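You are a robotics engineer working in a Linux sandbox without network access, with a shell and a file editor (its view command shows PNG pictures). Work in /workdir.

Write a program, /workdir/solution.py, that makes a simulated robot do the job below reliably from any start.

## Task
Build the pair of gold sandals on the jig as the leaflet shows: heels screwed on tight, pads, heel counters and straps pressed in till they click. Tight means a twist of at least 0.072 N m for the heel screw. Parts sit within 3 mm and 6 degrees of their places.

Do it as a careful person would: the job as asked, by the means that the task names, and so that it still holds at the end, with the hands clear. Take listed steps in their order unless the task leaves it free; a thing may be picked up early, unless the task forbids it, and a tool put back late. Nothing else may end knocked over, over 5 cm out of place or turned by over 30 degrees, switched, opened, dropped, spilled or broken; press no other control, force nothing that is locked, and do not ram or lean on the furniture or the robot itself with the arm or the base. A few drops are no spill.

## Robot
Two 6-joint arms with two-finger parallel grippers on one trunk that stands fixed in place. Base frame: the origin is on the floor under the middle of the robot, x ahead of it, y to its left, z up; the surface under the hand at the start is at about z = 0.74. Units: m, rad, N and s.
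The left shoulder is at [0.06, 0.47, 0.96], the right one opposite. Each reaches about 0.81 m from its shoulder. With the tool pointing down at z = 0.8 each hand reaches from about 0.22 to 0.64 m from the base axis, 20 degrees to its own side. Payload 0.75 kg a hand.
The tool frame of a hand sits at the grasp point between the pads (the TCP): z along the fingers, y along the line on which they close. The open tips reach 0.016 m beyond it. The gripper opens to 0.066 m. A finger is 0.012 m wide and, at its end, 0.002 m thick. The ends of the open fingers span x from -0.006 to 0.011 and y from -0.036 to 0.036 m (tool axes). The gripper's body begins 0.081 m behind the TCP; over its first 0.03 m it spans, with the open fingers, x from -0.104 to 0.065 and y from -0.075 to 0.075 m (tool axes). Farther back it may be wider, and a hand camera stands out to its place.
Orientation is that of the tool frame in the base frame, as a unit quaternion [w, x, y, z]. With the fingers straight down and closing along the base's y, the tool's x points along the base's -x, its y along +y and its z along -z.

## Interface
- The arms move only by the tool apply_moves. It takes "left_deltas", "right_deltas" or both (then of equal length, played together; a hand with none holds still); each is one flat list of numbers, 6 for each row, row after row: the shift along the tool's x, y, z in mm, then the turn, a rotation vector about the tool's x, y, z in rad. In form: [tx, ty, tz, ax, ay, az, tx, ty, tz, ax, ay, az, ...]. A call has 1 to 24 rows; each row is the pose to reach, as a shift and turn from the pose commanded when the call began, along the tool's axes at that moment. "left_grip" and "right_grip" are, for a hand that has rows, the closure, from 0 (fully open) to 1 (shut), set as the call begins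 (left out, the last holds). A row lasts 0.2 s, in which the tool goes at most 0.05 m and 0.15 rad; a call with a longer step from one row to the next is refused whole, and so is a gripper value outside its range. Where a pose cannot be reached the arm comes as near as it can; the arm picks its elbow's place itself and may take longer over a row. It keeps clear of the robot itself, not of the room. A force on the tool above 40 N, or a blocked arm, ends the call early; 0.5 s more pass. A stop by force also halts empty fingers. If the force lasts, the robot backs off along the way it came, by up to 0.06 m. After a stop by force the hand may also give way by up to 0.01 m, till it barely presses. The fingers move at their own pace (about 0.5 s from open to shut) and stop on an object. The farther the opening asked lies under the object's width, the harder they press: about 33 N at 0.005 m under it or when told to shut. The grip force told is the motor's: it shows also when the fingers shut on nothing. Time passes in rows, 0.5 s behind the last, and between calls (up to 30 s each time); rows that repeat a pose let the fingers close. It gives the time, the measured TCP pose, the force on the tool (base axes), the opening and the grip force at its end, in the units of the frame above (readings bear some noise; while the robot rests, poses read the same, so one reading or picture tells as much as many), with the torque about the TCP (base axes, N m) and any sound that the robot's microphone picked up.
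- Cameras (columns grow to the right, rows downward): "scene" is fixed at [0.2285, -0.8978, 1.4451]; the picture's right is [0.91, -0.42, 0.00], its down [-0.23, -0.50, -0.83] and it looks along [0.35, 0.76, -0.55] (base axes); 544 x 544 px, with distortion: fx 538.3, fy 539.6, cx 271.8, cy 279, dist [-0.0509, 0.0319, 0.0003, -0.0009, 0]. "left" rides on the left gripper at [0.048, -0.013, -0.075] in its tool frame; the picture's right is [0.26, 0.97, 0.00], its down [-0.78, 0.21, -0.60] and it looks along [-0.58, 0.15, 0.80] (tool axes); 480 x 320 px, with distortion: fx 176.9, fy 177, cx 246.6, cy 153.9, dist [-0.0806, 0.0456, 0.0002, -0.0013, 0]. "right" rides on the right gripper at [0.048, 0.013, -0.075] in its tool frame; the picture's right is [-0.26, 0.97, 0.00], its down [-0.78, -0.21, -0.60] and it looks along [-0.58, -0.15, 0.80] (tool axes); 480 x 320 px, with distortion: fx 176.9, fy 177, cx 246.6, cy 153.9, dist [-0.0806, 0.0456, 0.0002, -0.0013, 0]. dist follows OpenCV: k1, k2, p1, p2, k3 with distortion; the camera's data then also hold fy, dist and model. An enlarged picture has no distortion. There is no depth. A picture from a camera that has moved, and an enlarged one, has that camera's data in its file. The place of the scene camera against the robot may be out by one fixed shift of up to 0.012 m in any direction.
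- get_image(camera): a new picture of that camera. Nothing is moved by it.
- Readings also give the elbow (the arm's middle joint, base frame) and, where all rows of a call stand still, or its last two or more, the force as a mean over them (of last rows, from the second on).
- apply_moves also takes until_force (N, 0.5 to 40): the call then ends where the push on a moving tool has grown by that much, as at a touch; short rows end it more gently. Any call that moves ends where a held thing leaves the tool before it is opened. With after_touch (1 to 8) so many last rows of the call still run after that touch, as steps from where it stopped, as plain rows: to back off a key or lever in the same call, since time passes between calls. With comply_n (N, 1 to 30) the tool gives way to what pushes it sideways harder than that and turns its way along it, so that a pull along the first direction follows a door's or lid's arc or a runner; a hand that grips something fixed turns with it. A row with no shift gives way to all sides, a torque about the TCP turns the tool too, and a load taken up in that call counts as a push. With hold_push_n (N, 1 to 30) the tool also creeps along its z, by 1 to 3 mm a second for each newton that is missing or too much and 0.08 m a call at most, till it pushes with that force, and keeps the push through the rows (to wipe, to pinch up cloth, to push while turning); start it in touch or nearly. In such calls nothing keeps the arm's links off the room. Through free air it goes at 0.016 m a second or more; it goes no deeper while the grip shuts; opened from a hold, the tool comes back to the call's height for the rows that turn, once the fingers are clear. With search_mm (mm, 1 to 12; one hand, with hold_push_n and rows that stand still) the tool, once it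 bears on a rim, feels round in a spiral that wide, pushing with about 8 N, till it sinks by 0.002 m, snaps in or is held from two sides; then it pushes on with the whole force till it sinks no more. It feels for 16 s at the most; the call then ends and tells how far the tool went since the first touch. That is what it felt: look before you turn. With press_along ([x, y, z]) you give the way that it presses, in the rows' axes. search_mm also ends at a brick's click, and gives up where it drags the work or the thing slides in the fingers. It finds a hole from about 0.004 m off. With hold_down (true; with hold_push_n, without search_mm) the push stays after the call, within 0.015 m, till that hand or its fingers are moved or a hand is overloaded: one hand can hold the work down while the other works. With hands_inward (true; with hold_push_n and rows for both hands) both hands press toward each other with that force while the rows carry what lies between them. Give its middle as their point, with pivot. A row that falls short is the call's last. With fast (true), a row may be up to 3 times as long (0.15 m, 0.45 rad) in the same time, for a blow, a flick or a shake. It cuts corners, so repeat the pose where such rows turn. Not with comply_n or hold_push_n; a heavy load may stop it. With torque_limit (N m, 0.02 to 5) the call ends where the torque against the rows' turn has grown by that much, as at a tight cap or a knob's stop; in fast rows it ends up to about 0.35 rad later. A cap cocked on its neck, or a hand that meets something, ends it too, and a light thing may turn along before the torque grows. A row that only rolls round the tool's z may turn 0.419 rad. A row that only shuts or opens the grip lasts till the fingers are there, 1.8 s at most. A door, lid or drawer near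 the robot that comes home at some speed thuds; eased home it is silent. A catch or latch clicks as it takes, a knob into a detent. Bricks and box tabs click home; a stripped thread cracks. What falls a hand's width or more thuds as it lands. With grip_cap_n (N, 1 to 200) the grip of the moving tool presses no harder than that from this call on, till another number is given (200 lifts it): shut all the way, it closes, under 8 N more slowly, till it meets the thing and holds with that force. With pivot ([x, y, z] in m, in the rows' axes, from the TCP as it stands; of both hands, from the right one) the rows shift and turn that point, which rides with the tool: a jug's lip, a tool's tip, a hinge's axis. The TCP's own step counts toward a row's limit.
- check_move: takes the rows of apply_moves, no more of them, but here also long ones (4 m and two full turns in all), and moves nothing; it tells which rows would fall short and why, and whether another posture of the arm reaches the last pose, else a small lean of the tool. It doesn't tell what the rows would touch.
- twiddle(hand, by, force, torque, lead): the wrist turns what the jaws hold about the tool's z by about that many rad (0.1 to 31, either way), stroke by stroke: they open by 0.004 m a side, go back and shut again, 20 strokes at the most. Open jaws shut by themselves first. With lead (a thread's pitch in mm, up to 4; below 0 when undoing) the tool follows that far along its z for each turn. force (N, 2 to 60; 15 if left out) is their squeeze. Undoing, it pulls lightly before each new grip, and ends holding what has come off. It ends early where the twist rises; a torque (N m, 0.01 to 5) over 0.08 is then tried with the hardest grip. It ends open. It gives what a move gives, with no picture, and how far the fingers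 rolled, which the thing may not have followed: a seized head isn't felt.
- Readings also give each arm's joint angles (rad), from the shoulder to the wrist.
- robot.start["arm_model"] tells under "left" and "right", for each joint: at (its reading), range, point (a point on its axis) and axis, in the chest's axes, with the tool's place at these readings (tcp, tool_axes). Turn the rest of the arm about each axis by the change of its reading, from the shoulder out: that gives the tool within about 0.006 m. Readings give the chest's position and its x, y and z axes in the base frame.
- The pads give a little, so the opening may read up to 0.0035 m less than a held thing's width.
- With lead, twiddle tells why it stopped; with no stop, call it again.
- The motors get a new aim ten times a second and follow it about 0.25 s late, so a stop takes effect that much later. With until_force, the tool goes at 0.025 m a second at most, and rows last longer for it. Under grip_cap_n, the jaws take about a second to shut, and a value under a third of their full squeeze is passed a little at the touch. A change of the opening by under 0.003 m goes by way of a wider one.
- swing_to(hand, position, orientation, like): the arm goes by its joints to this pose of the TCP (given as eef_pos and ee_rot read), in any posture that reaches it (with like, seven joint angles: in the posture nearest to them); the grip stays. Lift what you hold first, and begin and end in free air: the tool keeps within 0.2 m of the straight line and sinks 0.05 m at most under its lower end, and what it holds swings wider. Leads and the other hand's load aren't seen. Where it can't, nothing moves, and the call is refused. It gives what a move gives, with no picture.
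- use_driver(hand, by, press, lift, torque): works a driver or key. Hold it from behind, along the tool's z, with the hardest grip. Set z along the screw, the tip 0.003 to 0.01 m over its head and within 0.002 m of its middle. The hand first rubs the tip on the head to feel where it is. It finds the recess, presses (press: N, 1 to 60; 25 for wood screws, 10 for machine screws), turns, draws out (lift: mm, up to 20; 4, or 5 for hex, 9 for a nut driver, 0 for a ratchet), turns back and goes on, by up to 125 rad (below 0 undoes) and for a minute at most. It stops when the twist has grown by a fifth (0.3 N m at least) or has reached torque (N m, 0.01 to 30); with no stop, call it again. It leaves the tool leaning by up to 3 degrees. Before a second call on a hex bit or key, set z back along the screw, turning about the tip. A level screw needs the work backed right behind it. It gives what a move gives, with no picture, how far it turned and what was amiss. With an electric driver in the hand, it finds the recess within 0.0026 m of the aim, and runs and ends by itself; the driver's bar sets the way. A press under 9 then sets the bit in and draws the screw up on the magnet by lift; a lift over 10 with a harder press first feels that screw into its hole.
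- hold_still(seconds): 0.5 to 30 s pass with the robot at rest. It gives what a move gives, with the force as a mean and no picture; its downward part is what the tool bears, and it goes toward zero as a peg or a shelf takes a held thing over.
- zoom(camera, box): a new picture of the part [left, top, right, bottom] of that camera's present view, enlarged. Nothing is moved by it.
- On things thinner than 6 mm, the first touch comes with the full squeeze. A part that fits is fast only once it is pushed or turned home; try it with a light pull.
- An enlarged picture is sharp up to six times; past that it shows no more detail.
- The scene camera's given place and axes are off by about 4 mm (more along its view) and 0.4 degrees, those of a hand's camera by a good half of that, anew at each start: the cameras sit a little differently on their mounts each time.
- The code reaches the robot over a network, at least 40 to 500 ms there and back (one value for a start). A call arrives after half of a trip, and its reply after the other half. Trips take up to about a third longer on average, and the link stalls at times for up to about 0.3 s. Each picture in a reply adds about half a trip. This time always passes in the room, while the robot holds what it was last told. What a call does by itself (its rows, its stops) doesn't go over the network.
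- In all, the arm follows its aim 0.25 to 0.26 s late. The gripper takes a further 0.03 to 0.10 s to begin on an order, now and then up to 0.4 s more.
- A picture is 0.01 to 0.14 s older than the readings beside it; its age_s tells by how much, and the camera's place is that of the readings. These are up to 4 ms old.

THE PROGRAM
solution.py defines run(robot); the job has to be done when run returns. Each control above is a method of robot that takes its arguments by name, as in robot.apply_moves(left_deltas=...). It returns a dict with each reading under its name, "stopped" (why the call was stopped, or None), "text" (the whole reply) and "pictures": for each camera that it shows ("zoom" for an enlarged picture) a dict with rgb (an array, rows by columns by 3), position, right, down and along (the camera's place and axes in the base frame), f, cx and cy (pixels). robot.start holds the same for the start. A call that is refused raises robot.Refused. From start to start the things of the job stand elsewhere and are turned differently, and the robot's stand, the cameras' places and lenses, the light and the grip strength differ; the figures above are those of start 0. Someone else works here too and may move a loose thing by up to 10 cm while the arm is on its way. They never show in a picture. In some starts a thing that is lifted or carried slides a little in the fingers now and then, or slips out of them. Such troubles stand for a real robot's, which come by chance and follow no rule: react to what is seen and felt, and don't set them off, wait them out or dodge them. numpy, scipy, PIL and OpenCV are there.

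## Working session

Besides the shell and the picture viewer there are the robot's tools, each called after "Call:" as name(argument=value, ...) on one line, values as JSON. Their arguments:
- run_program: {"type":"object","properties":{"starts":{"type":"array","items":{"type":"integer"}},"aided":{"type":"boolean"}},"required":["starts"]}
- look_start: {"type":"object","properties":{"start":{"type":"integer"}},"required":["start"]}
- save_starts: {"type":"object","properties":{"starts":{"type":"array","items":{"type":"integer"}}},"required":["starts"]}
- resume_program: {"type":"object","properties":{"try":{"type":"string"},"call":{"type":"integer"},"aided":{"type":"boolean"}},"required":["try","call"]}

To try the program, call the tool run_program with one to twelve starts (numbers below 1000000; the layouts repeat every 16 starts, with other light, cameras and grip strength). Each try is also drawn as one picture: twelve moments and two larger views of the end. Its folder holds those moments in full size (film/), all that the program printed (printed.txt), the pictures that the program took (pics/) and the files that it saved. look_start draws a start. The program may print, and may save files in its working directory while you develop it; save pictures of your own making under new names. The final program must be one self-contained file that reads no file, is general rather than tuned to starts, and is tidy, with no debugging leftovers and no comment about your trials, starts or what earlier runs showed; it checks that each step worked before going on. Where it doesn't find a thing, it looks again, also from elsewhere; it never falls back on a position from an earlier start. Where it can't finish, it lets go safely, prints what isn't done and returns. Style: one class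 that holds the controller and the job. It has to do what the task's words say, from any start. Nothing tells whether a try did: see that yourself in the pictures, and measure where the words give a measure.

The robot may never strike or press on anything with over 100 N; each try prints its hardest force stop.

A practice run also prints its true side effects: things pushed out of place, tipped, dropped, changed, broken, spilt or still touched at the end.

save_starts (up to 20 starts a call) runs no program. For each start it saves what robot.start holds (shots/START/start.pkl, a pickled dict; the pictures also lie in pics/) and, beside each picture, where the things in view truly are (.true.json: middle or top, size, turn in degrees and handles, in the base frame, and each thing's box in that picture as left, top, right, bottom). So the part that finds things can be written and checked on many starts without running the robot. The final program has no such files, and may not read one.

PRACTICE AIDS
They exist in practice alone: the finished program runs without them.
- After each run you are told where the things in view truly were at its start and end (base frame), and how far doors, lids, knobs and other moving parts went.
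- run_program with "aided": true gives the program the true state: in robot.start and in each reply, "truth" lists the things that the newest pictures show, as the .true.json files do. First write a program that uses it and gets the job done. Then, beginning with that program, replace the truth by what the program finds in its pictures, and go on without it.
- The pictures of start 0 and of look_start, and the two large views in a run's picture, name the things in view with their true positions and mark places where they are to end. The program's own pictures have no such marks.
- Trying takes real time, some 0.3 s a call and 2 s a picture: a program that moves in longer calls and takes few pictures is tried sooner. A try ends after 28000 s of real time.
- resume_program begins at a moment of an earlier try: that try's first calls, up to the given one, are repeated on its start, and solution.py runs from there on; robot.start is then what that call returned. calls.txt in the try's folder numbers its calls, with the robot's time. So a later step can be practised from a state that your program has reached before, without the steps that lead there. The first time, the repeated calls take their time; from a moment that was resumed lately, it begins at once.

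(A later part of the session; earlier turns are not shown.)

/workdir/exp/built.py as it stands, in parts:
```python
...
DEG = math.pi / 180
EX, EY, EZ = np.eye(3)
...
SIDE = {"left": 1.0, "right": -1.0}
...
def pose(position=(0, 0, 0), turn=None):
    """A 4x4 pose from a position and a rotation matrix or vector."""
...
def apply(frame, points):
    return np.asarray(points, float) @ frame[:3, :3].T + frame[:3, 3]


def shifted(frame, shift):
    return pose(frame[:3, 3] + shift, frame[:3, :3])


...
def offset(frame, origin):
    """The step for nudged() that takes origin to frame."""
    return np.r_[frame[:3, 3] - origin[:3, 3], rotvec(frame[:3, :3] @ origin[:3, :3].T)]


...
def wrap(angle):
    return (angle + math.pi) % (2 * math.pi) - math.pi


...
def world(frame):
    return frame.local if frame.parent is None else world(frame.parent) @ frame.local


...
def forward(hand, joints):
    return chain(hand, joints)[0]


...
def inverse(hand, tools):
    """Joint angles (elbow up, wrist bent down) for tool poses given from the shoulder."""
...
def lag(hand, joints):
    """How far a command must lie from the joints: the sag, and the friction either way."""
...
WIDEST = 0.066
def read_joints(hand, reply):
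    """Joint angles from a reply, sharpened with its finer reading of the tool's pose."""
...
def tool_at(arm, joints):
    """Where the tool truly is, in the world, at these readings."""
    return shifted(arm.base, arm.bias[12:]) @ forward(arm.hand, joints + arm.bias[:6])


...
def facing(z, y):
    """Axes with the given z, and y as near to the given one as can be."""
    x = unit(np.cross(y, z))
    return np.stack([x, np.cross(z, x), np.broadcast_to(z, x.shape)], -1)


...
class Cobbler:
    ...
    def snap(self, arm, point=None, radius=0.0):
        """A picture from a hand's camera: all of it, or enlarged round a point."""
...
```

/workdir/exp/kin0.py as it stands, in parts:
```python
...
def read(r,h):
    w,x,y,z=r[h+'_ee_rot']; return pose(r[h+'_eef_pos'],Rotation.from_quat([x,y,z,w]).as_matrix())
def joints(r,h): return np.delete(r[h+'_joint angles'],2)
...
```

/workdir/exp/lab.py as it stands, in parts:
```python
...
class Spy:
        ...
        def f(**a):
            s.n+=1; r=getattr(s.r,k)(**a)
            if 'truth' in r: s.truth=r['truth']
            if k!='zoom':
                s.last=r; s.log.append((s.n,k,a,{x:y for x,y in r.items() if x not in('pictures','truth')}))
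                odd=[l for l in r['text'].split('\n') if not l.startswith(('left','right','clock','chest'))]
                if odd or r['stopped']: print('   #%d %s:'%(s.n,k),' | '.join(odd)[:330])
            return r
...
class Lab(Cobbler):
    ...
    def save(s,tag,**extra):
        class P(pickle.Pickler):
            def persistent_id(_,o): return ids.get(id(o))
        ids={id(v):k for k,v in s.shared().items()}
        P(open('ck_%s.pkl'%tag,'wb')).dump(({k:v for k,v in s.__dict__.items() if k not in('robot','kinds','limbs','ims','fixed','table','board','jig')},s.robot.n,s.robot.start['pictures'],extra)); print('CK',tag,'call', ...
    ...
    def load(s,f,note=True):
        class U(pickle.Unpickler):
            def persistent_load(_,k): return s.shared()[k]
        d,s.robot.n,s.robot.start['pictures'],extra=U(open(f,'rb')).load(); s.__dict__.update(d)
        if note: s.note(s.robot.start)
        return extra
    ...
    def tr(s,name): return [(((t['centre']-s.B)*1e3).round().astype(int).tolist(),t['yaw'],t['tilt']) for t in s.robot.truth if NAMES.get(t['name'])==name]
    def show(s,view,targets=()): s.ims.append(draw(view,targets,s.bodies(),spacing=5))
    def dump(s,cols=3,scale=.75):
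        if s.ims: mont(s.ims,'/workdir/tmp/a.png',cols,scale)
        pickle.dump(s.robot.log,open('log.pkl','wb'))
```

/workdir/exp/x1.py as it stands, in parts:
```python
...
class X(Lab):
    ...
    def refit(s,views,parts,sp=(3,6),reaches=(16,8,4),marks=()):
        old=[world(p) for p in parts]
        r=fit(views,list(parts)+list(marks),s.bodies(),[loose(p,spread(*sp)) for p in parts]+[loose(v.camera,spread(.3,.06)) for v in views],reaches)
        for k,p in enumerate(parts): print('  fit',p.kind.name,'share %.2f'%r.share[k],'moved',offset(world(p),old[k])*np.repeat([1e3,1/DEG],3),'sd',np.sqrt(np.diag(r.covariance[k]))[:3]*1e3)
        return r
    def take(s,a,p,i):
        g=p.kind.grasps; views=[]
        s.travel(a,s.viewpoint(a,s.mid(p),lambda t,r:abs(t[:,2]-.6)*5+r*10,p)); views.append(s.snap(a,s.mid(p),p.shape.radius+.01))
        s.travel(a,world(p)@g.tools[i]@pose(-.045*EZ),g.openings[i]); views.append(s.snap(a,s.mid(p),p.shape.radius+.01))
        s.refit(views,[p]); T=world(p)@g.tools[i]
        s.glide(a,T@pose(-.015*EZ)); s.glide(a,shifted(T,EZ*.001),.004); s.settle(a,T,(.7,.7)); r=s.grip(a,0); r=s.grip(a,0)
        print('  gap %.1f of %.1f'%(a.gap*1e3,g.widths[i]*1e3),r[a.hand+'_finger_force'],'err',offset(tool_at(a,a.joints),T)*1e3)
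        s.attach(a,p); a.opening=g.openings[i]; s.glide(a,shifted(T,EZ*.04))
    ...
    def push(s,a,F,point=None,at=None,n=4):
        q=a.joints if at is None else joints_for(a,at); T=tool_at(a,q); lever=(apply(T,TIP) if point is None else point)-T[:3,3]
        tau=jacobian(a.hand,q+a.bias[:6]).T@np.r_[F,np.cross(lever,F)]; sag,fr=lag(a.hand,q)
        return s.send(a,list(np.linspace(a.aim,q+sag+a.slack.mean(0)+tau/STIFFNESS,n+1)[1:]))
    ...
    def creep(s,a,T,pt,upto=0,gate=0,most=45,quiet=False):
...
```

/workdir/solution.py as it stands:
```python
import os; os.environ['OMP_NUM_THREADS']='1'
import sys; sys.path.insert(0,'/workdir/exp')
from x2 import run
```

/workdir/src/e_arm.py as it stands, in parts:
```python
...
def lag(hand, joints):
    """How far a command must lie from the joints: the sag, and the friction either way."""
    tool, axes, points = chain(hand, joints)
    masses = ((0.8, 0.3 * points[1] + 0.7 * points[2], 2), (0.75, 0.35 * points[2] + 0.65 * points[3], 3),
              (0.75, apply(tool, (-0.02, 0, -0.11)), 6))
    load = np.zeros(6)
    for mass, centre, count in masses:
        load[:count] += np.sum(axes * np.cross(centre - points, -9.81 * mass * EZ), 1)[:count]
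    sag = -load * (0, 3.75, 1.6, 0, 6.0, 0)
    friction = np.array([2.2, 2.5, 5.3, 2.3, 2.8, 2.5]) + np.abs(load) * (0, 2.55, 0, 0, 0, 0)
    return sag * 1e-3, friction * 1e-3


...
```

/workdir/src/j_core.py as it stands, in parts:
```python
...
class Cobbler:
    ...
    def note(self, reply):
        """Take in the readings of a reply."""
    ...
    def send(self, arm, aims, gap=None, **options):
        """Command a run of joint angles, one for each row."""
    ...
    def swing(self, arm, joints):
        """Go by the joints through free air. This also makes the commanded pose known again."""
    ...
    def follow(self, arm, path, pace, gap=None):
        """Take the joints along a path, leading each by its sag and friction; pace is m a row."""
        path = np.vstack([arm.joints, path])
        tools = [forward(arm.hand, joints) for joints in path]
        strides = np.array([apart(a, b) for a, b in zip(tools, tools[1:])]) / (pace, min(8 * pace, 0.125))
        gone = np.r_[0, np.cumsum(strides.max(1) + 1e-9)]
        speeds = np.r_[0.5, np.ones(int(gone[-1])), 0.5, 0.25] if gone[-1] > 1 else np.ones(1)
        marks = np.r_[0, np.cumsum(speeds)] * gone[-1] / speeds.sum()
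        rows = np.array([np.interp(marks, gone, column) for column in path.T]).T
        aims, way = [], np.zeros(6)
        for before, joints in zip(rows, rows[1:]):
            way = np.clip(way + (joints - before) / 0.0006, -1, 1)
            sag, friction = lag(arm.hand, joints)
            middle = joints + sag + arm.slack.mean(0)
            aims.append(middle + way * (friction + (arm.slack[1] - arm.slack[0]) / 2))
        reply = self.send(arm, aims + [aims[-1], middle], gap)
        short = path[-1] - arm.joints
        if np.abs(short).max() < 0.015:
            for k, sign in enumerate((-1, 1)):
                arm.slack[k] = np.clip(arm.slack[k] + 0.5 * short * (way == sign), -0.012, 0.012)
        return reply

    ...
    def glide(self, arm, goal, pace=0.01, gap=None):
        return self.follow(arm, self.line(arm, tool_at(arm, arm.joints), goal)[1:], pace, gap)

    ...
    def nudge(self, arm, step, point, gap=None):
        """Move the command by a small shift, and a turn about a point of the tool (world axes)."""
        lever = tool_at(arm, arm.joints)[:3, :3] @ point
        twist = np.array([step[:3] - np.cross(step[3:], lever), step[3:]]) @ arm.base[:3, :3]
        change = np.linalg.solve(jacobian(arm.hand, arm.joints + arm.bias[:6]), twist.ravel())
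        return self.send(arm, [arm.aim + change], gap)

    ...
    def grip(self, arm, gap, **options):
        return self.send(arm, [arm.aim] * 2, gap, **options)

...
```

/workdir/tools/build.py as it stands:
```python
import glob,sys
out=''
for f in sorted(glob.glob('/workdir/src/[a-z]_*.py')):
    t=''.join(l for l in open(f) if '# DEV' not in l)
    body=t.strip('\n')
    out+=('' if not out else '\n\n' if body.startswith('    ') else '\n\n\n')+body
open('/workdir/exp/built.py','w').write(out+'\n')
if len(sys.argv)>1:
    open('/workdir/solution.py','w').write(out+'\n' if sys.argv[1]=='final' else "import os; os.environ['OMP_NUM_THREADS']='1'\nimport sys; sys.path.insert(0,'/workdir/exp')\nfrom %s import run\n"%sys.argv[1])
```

View /workdir/tmp/a.png

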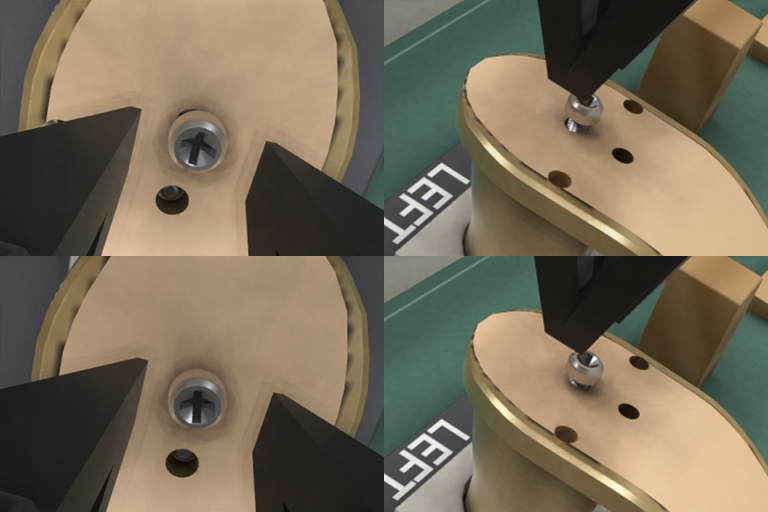

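```bash
cd /workdir; cat > exp/x2.py <<'E'
from x1 import *
def roll(s,a,by,step=.4,gap=None,**o):
    n=int(abs(by)/step)+1; o[a.hand+'_deltas']=[v for k in range(n) for v in(0,0,0,0,0,by*(k+1)/n)]
    if gap is not None: o[a.hand+'_grip']=1-gap/WIDEST
    r=s.note(s.robot.apply_moves(**o)); a.aim=a.joints if r['stopped'] else a.aim+np.r_[0,0,0,0,0,-SIDE[a.hand]*by]; return r
def run(robot):
    s=X(robot); e=s.load('/workdir/runs/021_start6/ck_tw196.pkl'); G,p,R=e['G'],e['p'],e['R']
    try:
        sole=[p for p in s.parts if p.fitted and 'sole' in p.kind.name][0]; a=s.arms['left']; tip=EZ*.0162
        def look():
            views=[s.snap(x,G[:3,3],.02) for x in s.arms.values()]; s.refit(views,[p],marks=[sole]); print('screw at',offset(world(p),G)*np.repeat([1e3,1/DEG],3),s.tr('screw'),s.tr('heel'))
            for v in views: s.show(v,[])
        def st(tag): r=s.robot.last; print('   ',tag,((apply(tool_at(a,a.joints),tip)-G[:3,3])*1e3).round(1),'j6 %.3f lag %.0f'%(a.joints[5],(a.aim-a.joints)[5]*1e3),'Mz',r['left_moment'][2],'gap %.1f'%(a.gap*1e3),r['left_finger_force'])
        s.creep(a,pose(G[:3,3]+EZ*.017,R),tip,.5); s.push(a,EZ*0)
        for k in range(5):
            roll(s,a,a.joints[5]-2.7); st('back'); s.grip(a,0,grip_cap_n=12); st('shut'); s.save('st%d'%k,G=G,p=p,R=R)
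            for j in range(3):
                r=roll(s,a,1.8,.3,torque_limit=.06); st('roll')
                if r['stopped']: break
            if r['stopped']: break
            s.grip(a,.018)
        look(); s.save('snug',G=G,p=p,R=R)
    finally: s.dump(2,.8)
E
python tools/build.py x2
```

```text
(no output)
```

Call:
resume_program(try="021_start6", call=196, aided=true)

```text
start 6: the program ran to its end; ended at 480 s after 44 calls; force stops 0; side effects: none; picture: runs/022_start6/film.png
truly, at the start (base frame, m): block heel middle [0.339, 0.504, 0.765], turned -179.0 degrees; left sandal sole middle [0.405, 0.22, 0.775], turned -90.0 degrees; block heel middle [0.483, 0.546, 0.765], turned -64.0 degrees; right sandal sole middle [0.405, -0.14, 0.775], turned -90.0 degrees; heel screw middle [0.266, 0.382, 0.758], turned -14.0 degrees; heel pad middle [0.265, 0.325, 0.761], turned -90.0 degrees; heel counter middle [0.565, 0.545, 0.76], turned -173.0 degrees; wide strap middle [0.362, 0.415, 0.773], turned 53.0 degrees; bow strap middle [0.51, 0.379, 0.769], turned 127.0 degrees; heel screw middle [0.395, 0.349, 0.758], turned 162.0 degrees; heel pad middle [0.265, -0.245, 0.761], turned -90.0 degrees; heel counter middle [0.582, -0.271, 0.761], turned 153.0 degrees; wide strap middle [0.445, -0.257, 0.773], turned 158.0 degrees; bow strap middle [0.347, -0.296, 0.769], turned -178.0 degrees; sandal jig middle [0.405, 0.04, 0.756], turned -90.0 degrees; sandal kit board middle [0.39, 0.04, 0.767], turned -90.0 degrees
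truly, at the end (base frame, m): block heel middle [0.313, 0.095, 0.782], turned -94.0 degrees; left sandal sole middle [0.406, 0.094, 0.783], turned -90.0 degrees; block heel middle [0.483, 0.546, 0.765], turned -64.0 degrees; right sandal sole middle [0.405, -0.14, 0.775], turned -90.0 degrees; heel screw middle [0.266, 0.382, 0.758], turned -14.0 degrees; heel pad middle [0.265, 0.325, 0.761], turned -90.0 degrees; heel counter middle [0.565, 0.545, 0.76], turned -173.0 degrees; wide strap middle [0.362, 0.415, 0.773], turned 53.0 degrees; bow strap middle [0.51, 0.379, 0.769], turned 127.0 degrees; heel screw middle [0.314, 0.095, 0.805], turned -107.0 degrees; heel pad middle [0.265, -0.245, 0.761], turned -90.0 degrees; heel counter middle [0.582, -0.272, 0.761], turned 153.0 degrees; wide strap middle [0.445, -0.257, 0.773], turned 158.0 degrees; bow strap middle [0.347, -0.296, 0.769], turned -178.0 degrees; sandal kit board middle [0.39, 0.04, 0.767], turned -90.0 degrees; sandal jig middle [0.405, 0.04, 0.756], turned -90.0 degrees
  creep (0.4 0.9 13.3|1) (0.3 0.2 13.0|3) (-0.4 0.9 8.7|2) (-0.6 1.1 7.2|2) (0.3 -0.7 5.9|2) (0.1 -0.1 2.6|1) (0.1 0.1 2.3|2) (-0.1 -0.6 1.5|3) (-0.0 -0.4 1.2|2) (-0.3 -0.0 0.8|2) (-0.2 0.1 -0.3|2) rot [-0.    0.04 -0.16]
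    back [-0.6  0.5  0.7] j6 2.686 lag 14 Mz 0.07 gap 17.8 0.0
    shut [-0.4  0.5  1. ] j6 2.698 lag 2 Mz -0.02 gap 8.1 21.0
CK st0 call 210
    roll [0.1 0.4 1.3] j6 0.912 lag -12 Mz 0.05 gap 8.1 21.5
    roll [0.5 0.6 1.5] j6 -0.890 lag -10 Mz 0.0 gap 8.1 21.2
    roll [0.2 0.3 1.7] j6 -2.685 lag -15 Mz 0.0 gap 8.1 21.5
    back [ 0.  -0.5  2.3] j6 2.683 lag 10 Mz 0.0 gap 18.0 0.1
    shut [-0.2 -1.   2.3] j6 2.691 lag 2 Mz -0.01 gap 7.9 20.5
CK st1 call 216
    roll [-0.4 -0.9  2.5] j6 0.905 lag -12 Mz 0.0 gap 8.0 20.8
    roll [-0.3 -0.7  2.7] j6 -0.897 lag -10 Mz 0.01 gap 8.0 20.4
    roll [-0.1 -0.3  2.7] j6 -2.691 lag -16 Mz 0.03 gap 8.0 20.7
    back [ 0.  -0.5  3.1] j6 2.679 lag 16 Mz -0.03 gap 18.1 0.1
    shut [ 0.  -0.6  3.3] j6 2.693 lag 1 Mz 0.02 gap 7.3 20.8
CK st2 call 222
    roll [-0.3 -0.7  3.3] j6 0.905 lag -10 Mz 0.05 gap 7.3 21.1
    roll [ 0.2 -0.5  3.5] j6 -0.897 lag -9 Mz -0.01 gap 7.3 21.4
    roll [ 0.2 -0.9  3.7] j6 -2.702 lag -4 Mz -0.01 gap 7.6 21.5
    back [ 0.4 -1.3  4. ] j6 2.687 lag 12 Mz -0.01 gap 17.8 0.0
   #228 apply_moves: stopped in row 2 (left hand): the held thing left the tool; the commanded pose is now the measured one
    shut [ 0.1 -3.   5.4] j6 2.699 lag 0 Mz 0.01 gap 0.1 25.9
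CK st3 call 228
    roll [-0.3 -2.4  5.1] j6 0.906 lag -7 Mz 0.01 gap 0.1 25.5
    roll [-0.7 -1.8  5.3] j6 -0.897 lag -4 Mz -0.04 gap 0.1 25.3
    roll [ 0.  -2.   5.3] j6 -2.688 lag -14 Mz 0.02 gap 0.1 25.9
    back [-0.2 -2.5  5.3] j6 2.688 lag 12 Mz 0.0 gap 18.3 0.0
    shut [-0.3 -2.8  5.3] j6 2.695 lag 5 Mz -0.02 gap 0.1 25.8
CK st4 call 234
    roll [-0.4 -2.6  5.3] j6 0.908 lag -8 Mz 0.0 gap 0.1 25.4
    roll [ 0.2 -2.1  5.1] j6 -0.893 lag -7 Mz -0.01 gap 0.1 25.8
    roll [-0.1 -2.4  5. ] j6 -2.697 lag -3 Mz 0.03 gap 0.1 25.6
  fit screw share 0.61 moved [-0.02  0.48 -1.   -4.64 -3.25  1.03] sd [0.13 0.13 0.2 ]
screw at [-0.19 -0.26  1.46 -6.45 -2.21 -6.81] [([-124, 342, 18], -14.0, 0), ([-76, 55, 65], -107.0, 0)] [([-77, 55, 42], -94.0, 0), ([93, 506, 25], -64.0, 0)]
CK snug call 240
```

View /workdir/tmp/a.png

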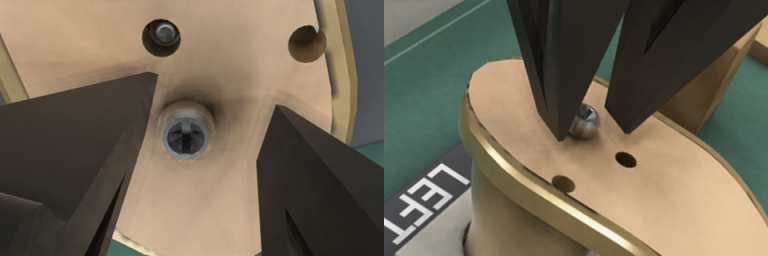

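```bash
cd /workdir; python - <<'E'
s=open('exp/x2.py').read()
s=s.replace('021_start6/ck_tw196','022_start6/ck_snug')
a=s.index("        s.creep(a,pose"); b=s.index("    finally")
s=s[:a]+"""        print(a.slack*1e3,np.array(lag('left',a.joints))*1e3)
        s.glide(a,shifted(tool_at(a,a.joints),EZ*.005)); roll(s,a,a.joints[5]-2.7); R=facing(-EZ,tool_at(a,a.joints)[:3,1])
        s.creep(a,pose(G[:3,3]+EZ*.0162,R),tip,-.5); st('down'); s.grip(a,0,grip_cap_n=200); s.grip(a,0); st('shut'); s.save('st',G=G,p=p,R=R); print(a.aim-a.joints)
        for j in range(50):
            r=roll(s,a,.1 if abs(s.robot.last['left_moment'][2])<.07 else .03); st('roll')
            if r['stopped'] or 'crack' in r['text']: break
        s.grip(a,.018); look(); s.save('snug',G=G,p=p,R=R)
"""+s[b:]
open('exp/x2.py','w').write(s)
E
python tools/build.py x2
```

```text
(no output)
```

Call:
resume_program(try="022_start6", call=240, aided=true)

```text
start 6: the program ran to its end; ended at 545 s after 72 calls; force stops 0; side effects: none; picture: runs/023_start6/film.png
truly, at the start (base frame, m): block heel middle [0.339, 0.504, 0.765], turned -179.0 degrees; left sandal sole middle [0.405, 0.22, 0.775], turned -90.0 degrees; block heel middle [0.483, 0.546, 0.765], turned -64.0 degrees; right sandal sole middle [0.405, -0.14, 0.775], turned -90.0 degrees; heel screw middle [0.266, 0.382, 0.758], turned -14.0 degrees; heel pad middle [0.265, 0.325, 0.761], turned -90.0 degrees; heel counter middle [0.565, 0.545, 0.76], turned -173.0 degrees; wide strap middle [0.362, 0.415, 0.773], turned 53.0 degrees; bow strap middle [0.51, 0.379, 0.769], turned 127.0 degrees; heel screw middle [0.395, 0.349, 0.758], turned 162.0 degrees; heel pad middle [0.265, -0.245, 0.761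], turned -90.0 degrees; heel counter middle [0.582, -0.271, 0.761], turned 153.0 degrees; wide strap middle [0.445, -0.257, 0.773], turned 158.0 degrees; bow strap middle [0.347, -0.296, 0.769], turned -178.0 degrees; sandal jig middle [0.405, 0.04, 0.756], turned -90.0 degrees; sandal kit board middle [0.39, 0.04, 0.767], turned -90.0 degrees
truly, at the end (base frame, m): block heel middle [0.312, 0.095, 0.782], turned -96.0 degrees; left sandal sole middle [0.405, 0.094, 0.783], turned -90.0 degrees; block heel middle [0.483, 0.546, 0.765], turned -64.0 degrees; right sandal sole middle [0.405, -0.14, 0.775], turned -90.0 degrees; heel screw middle [0.266, 0.382, 0.758], turned -14.0 degrees; heel pad middle [0.265, 0.325, 0.761], turned -90.0 degrees; heel counter middle [0.565, 0.545, 0.76], turned -173.0 degrees; wide strap middle [0.362, 0.415, 0.773], turned 53.0 degrees; bow strap middle [0.51, 0.379, 0.769], turned 127.0 degrees; heel screw middle [0.314, 0.095, 0.805], turned -20.0 degrees; heel pad middle [0.265, -0.245, 0.761], turned -90.0 degrees; heel counter middle [0.582, -0.271, 0.761], turned 153.0 degrees; wide strap middle [0.445, -0.257, 0.773], turned 158.0 degrees; bow strap middle [0.347, -0.296, 0.769], turned -178.0 degrees; sandal kit board middle [0.39, 0.04, 0.767], turned -90.0 degrees; sandal jig middle [0.405, 0.04, 0.756], turned -90.0 degrees
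.5 1.3 0.5] j6 1.334 lag -6 Mz 0.01 gap 7.9 32.6
    roll [0.5 1.2 0.4] j6 1.236 lag -9 Mz 0.08 gap 7.9 33.5
    roll [0.4 1.4 0.4] j6 1.204 lag -6 Mz 0.04 gap 7.9 32.9
    roll [0.5 1.2 0.4] j6 1.109 lag -11 Mz 0.05 gap 7.9 33.1
    roll [0.5 1.2 0.4] j6 1.001 lag -3 Mz 0.0 gap 7.9 33.2
    roll [0.6 1.  0.4] j6 0.908 lag -11 Mz 0.04 gap 7.9 32.9
    roll [0.5 1.  0.5] j6 0.804 lag -7 Mz 0.01 gap 7.9 32.9
    roll [0.5 0.9 0.4] j6 0.709 lag -12 Mz 0.04 gap 7.9 33.2
    roll [0.6 0.8 0.4] j6 0.603 lag -6 Mz 0.06 gap 7.9 32.7
    roll [0.4 0.9 0.4] j6 0.499 lag -2 Mz -0.02 gap 7.9 32.7
    roll [0.5 0.6 0.4] j6 0.402 lag -5 Mz 0.02 gap 7.9 32.8
    roll [0.1 1.  0.5] j6 0.304 lag -7 Mz 0.0 gap 7.9 33.1
    roll [0.2 0.8 0.5] j6 0.206 lag -9 Mz 0.01 gap 7.9 33.3
    roll [0.2 0.7 0.4] j6 0.106 lag -8 Mz 0.04 gap 7.9 32.9
    roll [0.2 0.7 0.4] j6 0.009 lag -12 Mz 0.06 gap 7.9 33.0
    roll [0.1 0.6 0.4] j6 -0.089 lag -14 Mz 0.04 gap 7.9 32.9
    roll [0.1 0.5 0.3] j6 -0.197 lag -6 Mz 0.03 gap 7.9 32.8
    roll [-0.2  0.5  0. ] j6 -0.294 lag -8 Mz 0.04 gap 7.9 32.6
    roll [-0.3  0.5  0. ] j6 -0.391 lag -12 Mz 0.02 gap 7.9 33.1
    roll [-0.3  0.4 -0. ] j6 -0.494 lag -9 Mz 0.03 gap 7.9 32.9
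    roll [-0.4  0.4 -0. ] j6 -0.592 lag -11 Mz 0.03 gap 7.9 33.0
    roll [-0.5  0.4 -0. ] j6 -0.691 lag -12 Mz 0.03 gap 7.9 33.1
    roll [-0.6  0.4 -0.1] j6 -0.794 lag -9 Mz 0.0 gap 7.9 33.2
    roll [-0.5  0.4 -0.1] j6 -0.893 lag -10 Mz 0.02 gap 7.9 33.0
    roll [-0.6  0.5 -0.1] j6 -0.994 lag -8 Mz 0.01 gap 7.9 32.9
    roll [-0.6  0.6 -0.1] j6 -1.093 lag -10 Mz 0.01 gap 7.9 32.4
    roll [-0.6  0.7 -0.1] j6 -1.198 lag -5 Mz 0.03 gap 7.9 32.5
    roll [-0.6  0.7 -0.1] j6 -1.295 lag -7 Mz 0.05 gap 7.9 33.1
    roll [-0.7  0.6 -0.1] j6 -1.396 lag -7 Mz -0.01 gap 7.9 33.2
    roll [-0.7  0.8 -0.1] j6 -1.494 lag -9 Mz 0.02 gap 7.9 33.1
    roll [-0.7  0.8 -0.1] j6 -1.593 lag -9 Mz 0.05 gap 7.9 33.5
    roll [-0.7  0.8 -0.2] j6 -1.695 lag -7 Mz 0.02 gap 7.9 33.2
    roll [-0.7  0.9 -0.2] j6 -1.797 lag -6 Mz 0.04 gap 7.9 33.1
    roll [-0.8  0.9 -0.2] j6 -1.894 lag -9 Mz 0.03 gap 7.9 33.0
    roll [-0.8  0.9 -0.2] j6 -1.993 lag -10 Mz 0.03 gap 7.9 32.7
    roll [-0.8  0.9 -0.2] j6 -2.096 lag -6 Mz 0.03 gap 7.9 33.1
  fit screw share 0.51 moved [-0.72 -0.11 -1.46  0.35 -1.03  0.99] sd [0.81 0.28 1.5 ]
screw at [-0.91 -0.38 -0.   -6.02 -3.28 -5.89] [([-124, 342, 18], -14.0, 0), ([-76, 55, 65], -20.0, 0)] [([-78, 55, 42], -96.0, 0), ([93, 506, 25], -64.0, 0)]
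CK snug call 312
```

View /workdir/tmp/a.png

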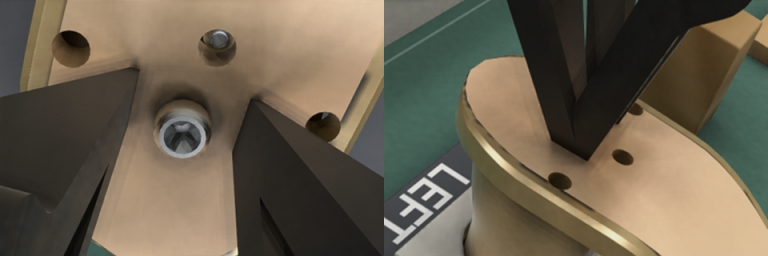

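```bash
cd /workdir; head -8 runs/023_start6/printed.txt | cut -c1-250; python - <<'E'
s=open('exp/x2.py').read()
s=s.replace('022_start6/ck_snug','023_start6/ck_snug')
a=s.index("        print(a.slack"); b=s.index("    finally")
s=s[:a]+"""        roll(s,a,a.joints[5]-2.7); s.grip(a,0); s.grip(a,0); st('shut'); s.save('st',G=G,p=p,R=R); out=[]
        for j in range(70):
            r=roll(s,a,.1 if abs(a.aim-a.joints)[5]<.015 else .04); out.append('%.2f/%.0f/%.0f'%(a.joints[5],(a.joints-a.aim)[5]*1e3,r['left_moment'][2]*100))
            if r['stopped'] or 'crack' in r['text']: break
        print(' '.join(out)); st('end'); s.grip(a,.018); look(); s.save('snug',G=G,p=p,R=R)
"""+s[b:]
open('exp/x2.py','w').write(s)
E
python tools/build.py x2
```

```text
[[ 0.31 -7.43 -5.49 -0.26 -1.39  2.39]
 [ 0.75  2.42  2.99 -0.79  5.49 -1.47]] [[ -0.   -26.09  -4.73   0.     0.65   0.  ]
 [  2.2   20.24   5.3    2.3    2.8    2.5 ]]
  creep (2.4 -5.9 23.6|-0) (2.3 -5.7 23.6|-0) (-0.1 -2.7 23.8|0) (-0.2 -2.3 23.8|0) (-1.1 -1.1 21.4|1) (-0.6 -0.2 19.8|1) (-0.3 -0.8 16.9|1) (0.4 -0.3 14.7|2) (1.6 -1.3 14.6|3) (1.3 -1.0 12.7|2) (0.1 0.2 9.5|2) (-0.0 0.2 7.4|2) (0.5 -0.1 5.3|3) (0.1 
    down [-0.4  1.6  0.7] j6 2.685 lag 3 Mz 0.04 gap 17.8 0.1
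    shut [0.1 1.9 0.5] j6 2.687 lag 0 Mz 0.02 gap 7.9 33.3
CK st call 259
[ 0.    0.01  0.    0.   -0.    0.  ]
```

Call:
resume_program(try="023_start6", call=312, aided=true)

```text
start 6: the program ran to its end; ended at 611 s after 76 calls; force stops 0; side effects: sd sole left is still touched; picture: runs/024_start6/film.png
truly, at the start (base frame, m): block heel middle [0.339, 0.504, 0.765], turned -179.0 degrees; left sandal sole middle [0.405, 0.22, 0.775], turned -90.0 degrees; block heel middle [0.483, 0.546, 0.765], turned -64.0 degrees; right sandal sole middle [0.405, -0.14, 0.775], turned -90.0 degrees; heel screw middle [0.266, 0.382, 0.758], turned -14.0 degrees; heel pad middle [0.265, 0.325, 0.761], turned -90.0 degrees; heel counter middle [0.565, 0.545, 0.76], turned -173.0 degrees; wide strap middle [0.362, 0.415, 0.773], turned 53.0 degrees; bow strap middle [0.51, 0.379, 0.769], turned 127.0 degrees; heel screw middle [0.395, 0.349, 0.758], turned 162.0 degrees; heel pad middle [0.265, -0.245, 0.761], turned -90.0 degrees; heel counter middle [0.582, -0.271, 0.761], turned 153.0 degrees; wide strap middle [0.445, -0.257, 0.773], turned 158.0 degrees; bow strap middle [0.347, -0.296, 0.769], turned -178.0 degrees; sandal jig middle [0.405, 0.04, 0.756], turned -90.0 degrees; sandal kit board middle [0.39, 0.04, 0.767], turned -90.0 degrees
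truly, at the end (base frame, m): block heel middle [0.312, 0.095, 0.782], turned -95.0 degrees; left sandal sole middle [0.404, 0.094, 0.783], turned -90.0 degrees; block heel middle [0.483, 0.546, 0.765], turned -64.0 degrees; right sandal sole middle [0.405, -0.14, 0.775], turned -90.0 degrees; heel screw middle [0.266, 0.382, 0.758], turned -14.0 degrees; heel pad middle [0.265, 0.325, 0.761], turned -90.0 degrees; heel counter middle [0.565, 0.545, 0.76], turned -173.0 degrees; wide strap middle [0.362, 0.415, 0.773], turned 53.0 degrees; bow strap middle [0.51, 0.379, 0.769], turned 127.0 degrees; heel screw middle [0.314, 0.095, 0.804], turned 109.0 degrees; heel pad middle [0.265, -0.245, 0.761], turned -90.0 degrees; heel counter middle [0.582, -0.271, 0.761], turned 154.0 degrees; wide strap middle [0.445, -0.257, 0.773], turned 158.0 degrees; bow strap middle [0.347, -0.296, 0.769], turned -178.0 degrees; sandal kit board middle [0.39, 0.04, 0.767], turned -90.0 degrees; sandal jig middle [0.405, 0.04, 0.756], turned -90.0 degrees
    shut [-0.7  1.3  0.1] j6 2.699 lag -4 Mz 0.01 gap 7.7 33.8
CK st call 315
2.61/11/5 2.51/13/6 2.40/8/5 2.31/12/7 2.20/10/1 2.10/10/10 2.01/16/4 1.97/12/3 1.86/7/8 1.77/15/6 1.67/15/14 1.63/13/15 1.52/10/6 1.43/16/8 1.39/14/8 1.29/10/9 1.19/13/11 1.09/18/11 1.05/17/15 1.01/17/18 0.97/16/17 0.93/16/17 0.89/17/9 0.85/15/14 0.81/18/15 0.77/17/13 0.73/20/14 0.70/21/16 0.66/20/14 0.61/18/16 0.57/19/18 0.53/17/15 0.49/17/17 0.45/19/15 0.41/19/19 0.37/17/16 0.33/15/15 0.29/16/14 0.25/17/16 0.21/16/15 0.17/16/16 0.13/16/10 0.09/15/14 -0.01/12/8 -0.11/18/7 -0.15/13/12 -0.25/12/11 -0.35/19/11 -0.39/14/9 -0.49/20/8 -0.53/14/10 -0.63/17/14 -0.66/20/15 -0.71/17/12 -0.75/14/11 -0.85/15/16 -0.89/20/15 -0.93/17/12 -0.97/15/13 -1.00/21/15 -1.05/16/14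 -1.08/21/12 -1.13/13/9 -1.22/22/10 -1.27/18/12 -1.31/14/7 -1.40/22/12 -1.45/20/12 -1.50/10/10 -1.58/24/17
    end [ 0.2  1.5 -0.3] j6 -1.581 lag -24 Mz 0.17 gap 7.7 33.4
  fit screw share 0.65 moved [ 1.84  0.12  0.72  4.75 -3.3  -1.22] sd [0.15 0.16 0.2 ]
screw at [ 0.93 -0.26  0.72 -1.14 -6.25 -7.41] [([-124, 342, 18], -14.0, 0), ([-76, 55, 64], 109.0, 0)] [([-78, 55, 42], -95.0, 0), ([93, 506, 25], -64.0, 0)]
CK snug call 388
```

View /workdir/tmp/a.png

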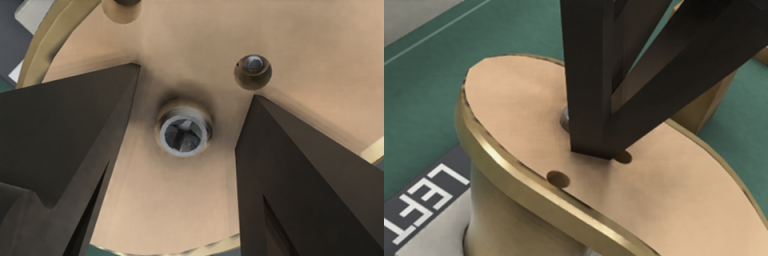

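```bash
cd /workdir; python - <<'E'
s=open('exp/x2.py').read()
s=s.replace('023_start6/ck_snug','024_start6/ck_snug')
s=s.replace("        roll(s,a,a.joints[5]-2.7); s.grip(a,0);","        s.glide(a,shifted(tool_at(a,a.joints),EZ*.008)); roll(s,a,a.joints[5]-2.7); look(); R=facing(-EZ,tool_at(a,a.joints)[:3,1]); s.creep(a,pose(G[:3,3]+EZ*.0175,R),tip,.4); s.push(a,EZ*0); s.grip(a,0);")
open('exp/x2.py','w').write(s)
E
python tools/build.py x2
```

```text
(no output)
```

Call:
resume_program(try="024_start6", call=388, aided=true)

```text
start 6: the program ran to its end; ended at 634 s after 25 calls; force stops 0; side effects: none; picture: runs/025_start6/film.png
truly, at the start (base frame, m): block heel middle [0.339, 0.504, 0.765], turned -179.0 degrees; left sandal sole middle [0.405, 0.22, 0.775], turned -90.0 degrees; block heel middle [0.483, 0.546, 0.765], turned -64.0 degrees; right sandal sole middle [0.405, -0.14, 0.775], turned -90.0 degrees; heel screw middle [0.266, 0.382, 0.758], turned -14.0 degrees; heel pad middle [0.265, 0.325, 0.761], turned -90.0 degrees; heel counter middle [0.565, 0.545, 0.76], turned -173.0 degrees; wide strap middle [0.362, 0.415, 0.773], turned 53.0 degrees; bow strap middle [0.51, 0.379, 0.769], turned 127.0 degrees; heel screw middle [0.395, 0.349, 0.758], turned 162.0 degrees; heel pad middle [0.265, -0.245, 0.761], turned -90.0 degrees; heel counter middle [0.582, -0.271, 0.761], turned 153.0 degrees; wide strap middle [0.445, -0.257, 0.773], turned 158.0 degrees; bow strap middle [0.347, -0.296, 0.769], turned -178.0 degrees; sandal jig middle [0.405, 0.04, 0.756], turned -90.0 degrees; sandal kit board middle [0.39, 0.04, 0.767], turned -90.0 degrees
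truly, at the end (base frame, m): block heel middle [0.312, 0.095, 0.782], turned -94.0 degrees; left sandal sole middle [0.404, 0.094, 0.783], turned -90.0 degrees; block heel middle [0.483, 0.546, 0.765], turned -64.0 degrees; right sandal sole middle [0.405, -0.14, 0.775], turned -90.0 degrees; heel screw middle [0.266, 0.382, 0.758], turned -14.0 degrees; heel pad middle [0.265, 0.325, 0.761], turned -90.0 degrees; heel counter middle [0.565, 0.545, 0.76], turned -173.0 degrees; wide strap middle [0.362, 0.415, 0.773], turned 53.0 degrees; bow strap middle [0.51, 0.379, 0.769], turned 127.0 degrees; heel screw middle [0.313, 0.095, 0.804], turned 109.0 degrees; heel pad middle [0.265, -0.245, 0.761], turned -90.0 degrees; heel counter middle [0.582, -0.271, 0.761], turned 155.0 degrees; wide strap middle [0.445, -0.257, 0.773], turned 158.0 degrees; bow strap middle [0.347, -0.296, 0.769], turned -178.0 degrees; sandal kit board middle [0.39, 0.04, 0.767], turned -90.0 degrees; sandal jig middle [0.405, 0.04, 0.756], turned -90.0 degrees
  fit screw share 0.96 moved [-0.28  0.81 -0.83  0.34  3.92 -0.42] sd [0.1  0.14 0.17]
screw at [ 0.65  0.55 -0.11 -1.09 -2.31 -7.8 ] [([-124, 342, 18], -14.0, 0), ([-76, 55, 64], 109.0, 0)] [([-78, 56, 42], -95.0, 0), ([93, 506, 25], -64.0, 0)]
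  creep (1.5 -3.2 20.2|-0) (1.6 -2.4 20.2|-1) (0.6 -2.3 20.4|0) (-0.4 -0.4 20.1|1) (0.2 0.1 19.8|2) (0.6 -0.4 16.4|1) (0.2 0.4 13.9|2) (0.3 0.0 12.9|3) (1.5 -0.8 11.2|4) (0.4 -0.1 8.4|3) (-1.1 0.2 4.7|2) (-1.3 0.3 3.5|2) (-1.3 0.8 2.1|2) (-1.6 1.3 0.5|1) rot [-0.39 -0.36  0.01]
    shut [-0.1  1.3  4.7] j6 2.679 lag 0 Mz -0.01 gap 0.0 26.3
CK st call 409
   #410 apply_moves: stopped in row 1 (left hand): the held thing left the tool; the commanded pose is now the measured one
2.67/0/-3
    end [-0.4  0.9  4.9] j6 2.669 lag 0 Mz -0.03 gap 0.0 26.6
  fit screw share 0.92 moved [ 0.03  0.01 -0.08 -0.58  1.18  2.27] sd [0.11 0.15 0.18]
screw at [ 0.68  0.56 -0.19 -1.7  -1.19 -5.5 ] [([-124, 342, 18], -14.0, 0), ([-77, 55, 64], 109.0, 0)] [([-78, 55, 42], -94.0, 0), ([93, 506, 25], -64.0, 0)]
CK snug call 413
```

View /workdir/tmp/a.png

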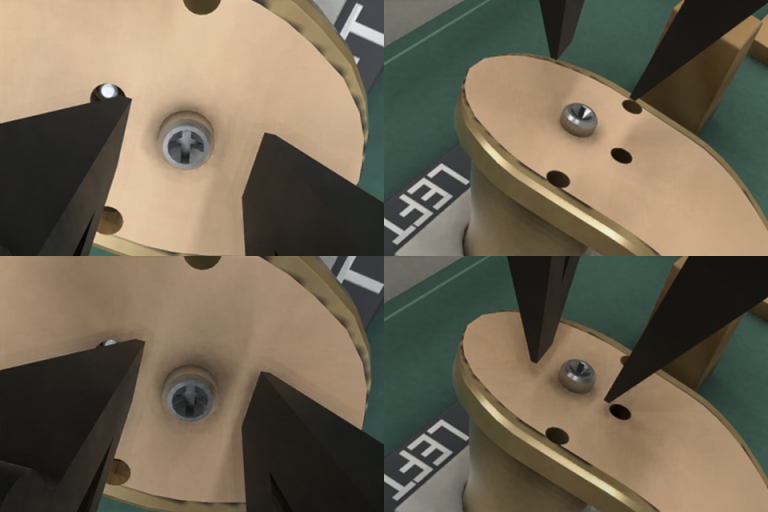

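```bash
cd /workdir/exp; cat > fr.py <<'E'
from x1 import *
def rows(runs):
    aim={}; q0={}; seen=0; out=[]
    for r,upto in runs:
        log=pickle.load(open(glob.glob(f'/workdir/runs/{r}*/log.pkl')[0],'rb'))
        for n,k,arg,rp in log:
            if n<=seen or n>upto: continue
            seen=n; h=arg.get('hand') or ('left' if 'left_deltas' in arg else 'right'); q=read_joints(h,rp)
            if k=='swing_to': aim[h]=forward(h,np.delete(arg['like'],2))
            elif k=='apply_moves' and h in aim and not rp['stopped']:
                P=np.array([aim[h]]+[aim[h]@pose(d[:3]*MM,d[3:]) for d in np.reshape(arg[h+'_deltas'],(-1,6))]); aim[h]=P[-1]
                out.append((n,h,inverse(h,P),q0[h],q,rp))
            else: aim.pop(h,None)
            for x in HANDS: q0[x]=read_joints(x,rp)
    return out
if __name__=='__main__':
  R=rows([('010',59),('012',75),('017',93),('018',132),('019',161),('021',196),('022',240)])
  for h in HANDS:
    for j in (1,2):
      o={1:[],-1:[]}
      for n,hh,A,q0,q,rp in R:
        if hh!=h or len(A)<5 or abs(A[-2]-A[-3]).max()>1e-4: continue
        w=np.sign(A[-2,j]-A[-1,j]); 
        if abs(A[-2,j]-A[-1,j])>.003: o[w].append('%d:%.0f/%.0f(%.0f)'%(n,(A[-2,j]-q[j])*1e3,lag(h,q)[0][j]*1e3,(A[-3,j]-A[-4,j])*1e3))
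      for w in o: print(h,j+1,w,' '.join(o[w]))
E
python fr.py
```

```text
left 2 1 19:1/-17(3) 21:0/-17(1) 23:-4/-25(10) 25:-1/-29(5) 27:-6/-29(0) 31:-1/-24(2) 33:-1/-26(8) 38:3/-16(7) 39:3/-16(3) 48:-4/-27(3) 52:-4/-27(2) 53:-0/-27(1) 60:-1/-31(14) 63:-2/-25(18) 65:-3/-25(3) 66:-3/-25(1) 70:-3/-30(9) 71:-4/-30(3) 94:-3/-28(2) 99:1/-22(6) 100:1/-22(2) 105:-0/-27(3) 106:-3/-27(3) 145:-1/-27(4) 159:-5/-27(2) 176:-5/-27(2) 194:-3/-27(3)
left 2 -1 29:-38/-20(-10) 43:-33/-15(-7) 57:-47/-27(-4) 69:-43/-24(-5) 91:-49/-30(-2) 97:-35/-21(-4) 104:-33/-21(-5) 134:-44/-27(-3)
left 3 1 19:3/-6(16) 21:2/-5(5) 27:1/-5(0) 29:4/-5(23) 38:2/-3(1) 39:1/-3(0) 48:1/-5(2) 52:-1/-5(1) 53:1/-5(0) 60:-1/-5(7) 63:4/-4(8) 65:3/-4(2) 66:3/-4(1) 71:-5/-5(1) 94:1/-4(6) 97:0/-4(7) 99:1/-4(1) 100:-1/-4(0) 106:1/-5(2) 145:-2/-5(1) 159:5/-5(2) 176:5/-5(3) 194:3/-5(3)
left 3 -1 23:-9/-4(-8) 25:-16/-5(-21) 31:-15/-6(-15) 33:-12/-4(-1) 43:-9/-4(-2) 57:-7/-5(-2) 69:-16/-4(-1) 70:-14/-5(-18) 91:-10/-5(-4) 104:-13/-4(-1) 105:-16/-5(-9) 134:-13/-5(-2)
right 2 1 9:-1/-27(12) 11:-2/-31(8) 13:-3/-31(2) 17:-2/-31(6) 49:-3/-32(13) 73:-3/-27(13) 107:-2/-30(6)
right 2 -1 5:-38/-21(-16) 7:-34/-21(-1) 15:-42/-25(-5)
right 3 1 5:4/-5(32) 7:4/-6(5) 13:1/-5(4) 15:4/-6(8) 73:3/-5(4)
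right 3 -1 9:-17/-5(-15) 11:-19/-5(-17) 17:-17/-6(-14) 49:-17/-5(-4) 107:-18/-4(-8)
```

```bash
cd /workdir; python - <<'E'
s=open('src/e_arm.py').read()
s=s.replace("sag = -load * (0, 3.75, 1.6, 0, 6.0, 0)","sag = -load * (0, 3.4, 1.8, 0, 6.0, 0)").replace("np.array([2.2, 2.5, 5.3, 2.3, 2.8, 2.5]) + np.abs(load) * (0, 2.55, 0, 0, 0, 0)","np.array([2.2, 7, 7.5, 2.3, 2.8, 3.5]) + np.abs(load) * (0, 2.1, 0, 0, 0, 0)")
open('src/e_arm.py','w').write(s)
s=open('src/j_core.py').read()
s=s.replace('''        short = path[-1] - arm.joints
        if np.abs(short).max() < 0.015:
            for k, sign in enumerate((-1, 1)):
                arm.slack[k] = np.clip(arm.slack[k] + 0.5 * short * (way == sign), -0.012, 0.012)
''','''        short, run = path[-1] - arm.joints, rows[-1] - rows[max(len(rows) - 4, 0)]
        if np.abs(short).max() < 0.03 and not reply["stopped"]:
            for k, sign in enumerate((-1, 1)):
                arm.slack[k] += 0.35 * np.clip(short, -0.008, 0.008) * (way == sign) * (run * sign > 0.008)
''')
open('src/j_core.py','w').write(s)
s=open('exp/x2.py').read()
s=s.replace('024_start6/ck_snug','025_start6/ck_snug')
s=s.replace("roll(s,a,a.joints[5]-2.7); look();","a.slack*=0; s.swing(a,a.joints);").replace("EZ*.0175,R)","EZ*.0172,R)")
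open('exp/x2.py','w').write(s)
E
python tools/build.py x2
```

```text
(no output)
```

Call:
resume_program(try="025_start6", call=413, aided=true)

```text
start 6: the program ran to its end; ended at 670 s after 39 calls; force stops 0; side effects: none; picture: runs/026_start6/film.png
truly, at the start (base frame, m): block heel middle [0.339, 0.504, 0.765], turned -179.0 degrees; left sandal sole middle [0.405, 0.22, 0.775], turned -90.0 degrees; block heel middle [0.483, 0.546, 0.765], turned -64.0 degrees; right sandal sole middle [0.405, -0.14, 0.775], turned -90.0 degrees; heel screw middle [0.266, 0.382, 0.758], turned -14.0 degrees; heel pad middle [0.265, 0.325, 0.761], turned -90.0 degrees; heel counter middle [0.565, 0.545, 0.76], turned -173.0 degrees; wide strap middle [0.362, 0.415, 0.773], turned 53.0 degrees; bow strap middle [0.51, 0.379, 0.769], turned 127.0 degrees; heel screw middle [0.395, 0.349, 0.758], turned 162.0 degrees; heel pad middle [0.265, -0.245, 0.761], turned -90.0 degrees; heel counter middle [0.582, -0.271, 0.761], turned 153.0 degrees; wide strap middle [0.445, -0.257, 0.773], turned 158.0 degrees; bow strap middle [0.347, -0.296, 0.769], turned -178.0 degrees; sandal jig middle [0.405, 0.04, 0.756], turned -90.0 degrees; sandal kit board middle [0.39, 0.04, 0.767], turned -90.0 degrees
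truly, at the end (base frame, m): block heel middle [0.313, 0.095, 0.782], turned -95.0 degrees; left sandal sole middle [0.405, 0.094, 0.783], turned -90.0 degrees; block heel middle [0.483, 0.546, 0.765], turned -64.0 degrees; right sandal sole middle [0.405, -0.14, 0.775], turned -90.0 degrees; heel screw middle [0.266, 0.382, 0.758], turned -14.0 degrees; heel pad middle [0.265, 0.325, 0.761], turned -90.0 degrees; heel counter middle [0.565, 0.545, 0.76], turned -173.0 degrees; wide strap middle [0.362, 0.415, 0.773], turned 53.0 degrees; bow strap middle [0.51, 0.379, 0.769], turned 127.0 degrees; heel screw middle [0.314, 0.095, 0.804], turned 106.0 degrees; heel pad middle [0.265, -0.245, 0.761], turned -90.0 degrees; heel counter middle [0.582, -0.271, 0.76], turned 155.0 degrees; wide strap middle [0.445, -0.257, 0.773], turned 158.0 degrees; bow strap middle [0.347, -0.296, 0.769], turned -178.0 degrees; sandal kit board middle [0.39, 0.04, 0.767], turned -90.0 degrees; sandal jig middle [0.405, 0.04, 0.756], turned -90.0 degrees
  creep (2.6 -2.3 24.2|2) (1.2 -0.5 22.2|1) (-0.2 -0.2 20.4|2) (-1.0 0.9 16.3|1) (-1.0 1.5 13.4|0) (0.6 -0.1 10.9|3) (1.7 -2.1 10.5|2) (1.3 -1.6 9.2|2) (0.4 -0.1 6.7|3) (-0.3 0.6 4.2|2) (-0.4 1.1 3.1|3) (-0.7 0.2 1.4|3) (-0.7 0.1 1.1|2) (-0.8 0.2 0.9|2) (0.9 -0.5 0.9|3) (0.6 -0.3 0.3|2) rot [0.13 0.27 0.07]
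    shut [-0.1  0.4  0.8] j6 2.684 lag -0 Mz 0.07 gap 7.6 33.6
CK st call 434
   #449 apply_moves: stopped in row 1 (left hand): the held thing left the tool; the commanded pose is now the measured one
2.59/4/5 2.49/5/4 2.40/14/18 2.30/12/14 2.19/10/11 2.10/14/14 1.99/4/4 1.89/8/4 1.79/10/8 1.69/5/8 1.60/14/3 1.51/24/18 1.46/13/12 1.36/13/10 1.26/0/-1
    end [-5.8 -2.1  1.3] j6 1.257 lag 0 Mz -0.01 gap 0.0 26.1
  fit screw share 0.90 moved [-0.06  0.32 -0.38  0.03 -0.27  0.39] sd [0.19 0.13 0.24]
screw at [ 0.62  0.88 -0.57 -1.65 -1.47 -5.12] [([-124, 342, 18], -14.0, 0), ([-76, 55, 64], 106.0, 0)] [([-77, 55, 42], -95.0, 0), ([93, 506, 25], -64.0, 0)]
CK snug call 452
```

```bash
cd /workdir; python - <<'E'
s=open('exp/x2.py').read()
s=s.replace('025_start6/ck_snug','023_start6/ck_snug')
a=s.index("        s.glide(a,shifted(tool_at"); b=s.index("    finally")
s=s[:a]+"""        s.glide(a,shifted(tool_at(a,a.joints),EZ*.003)); a.slack*=0; roll(s,a,a.joints[5]-2.7); s.swing(a,a.joints); R=facing(-EZ,tool_at(a,a.joints)[:3,1]); look(); tip=np.array([.003,0,.0162])
        s.creep(a,pose(world(p)[:3,3]*(1,1,0)+EZ*(G[2,3]+.0015)-R@tip,R),tip,.3); s.push(a,EZ*0); s.grip(a,0); s.grip(a,0); st('shut'); s.save('st',G=G,p=p,R=R); out=[]; y0=s.tr('screw')[-1][1]; j0=a.joints[5]
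        for j in range(40):
            r=s.nudge(a,np.r_[0,0,-.00002,0,0,0],tip) if 0 else s.send(a,[inverse('left',forward('left',a.aim)@pose(tip,EZ*.14)@pose(-tip))])
            slip=wrap((j0-a.joints[5])-(y0-s.tr('screw')[-1][1])*DEG)/DEG
            out.append('%.2f/%.0f/%.0f/s%.0f'%(a.joints[5],(a.joints-a.aim)[5]*1e3,r['left_moment'][2]*100,slip))
            if r['stopped'] or 'crack' in r['text'] or slip>30: break
        print(' '.join(out)); st('end'); s.save('snug',G=G,p=p,R=R)
        for lim in (.1,.15,.2,.3):
            roll(s,a,-.03); st('eased'); j=a.joints[5]; r=roll(s,a,.3,.05,torque_limit=lim); st('lim %.2f'%lim); print(s.tr('screw')[-1],s.tr('heel')[0])
"""+s[b:]
open('exp/x2.py','w').write(s)
E
python tools/build.py x2
```

```text
(no output)
```

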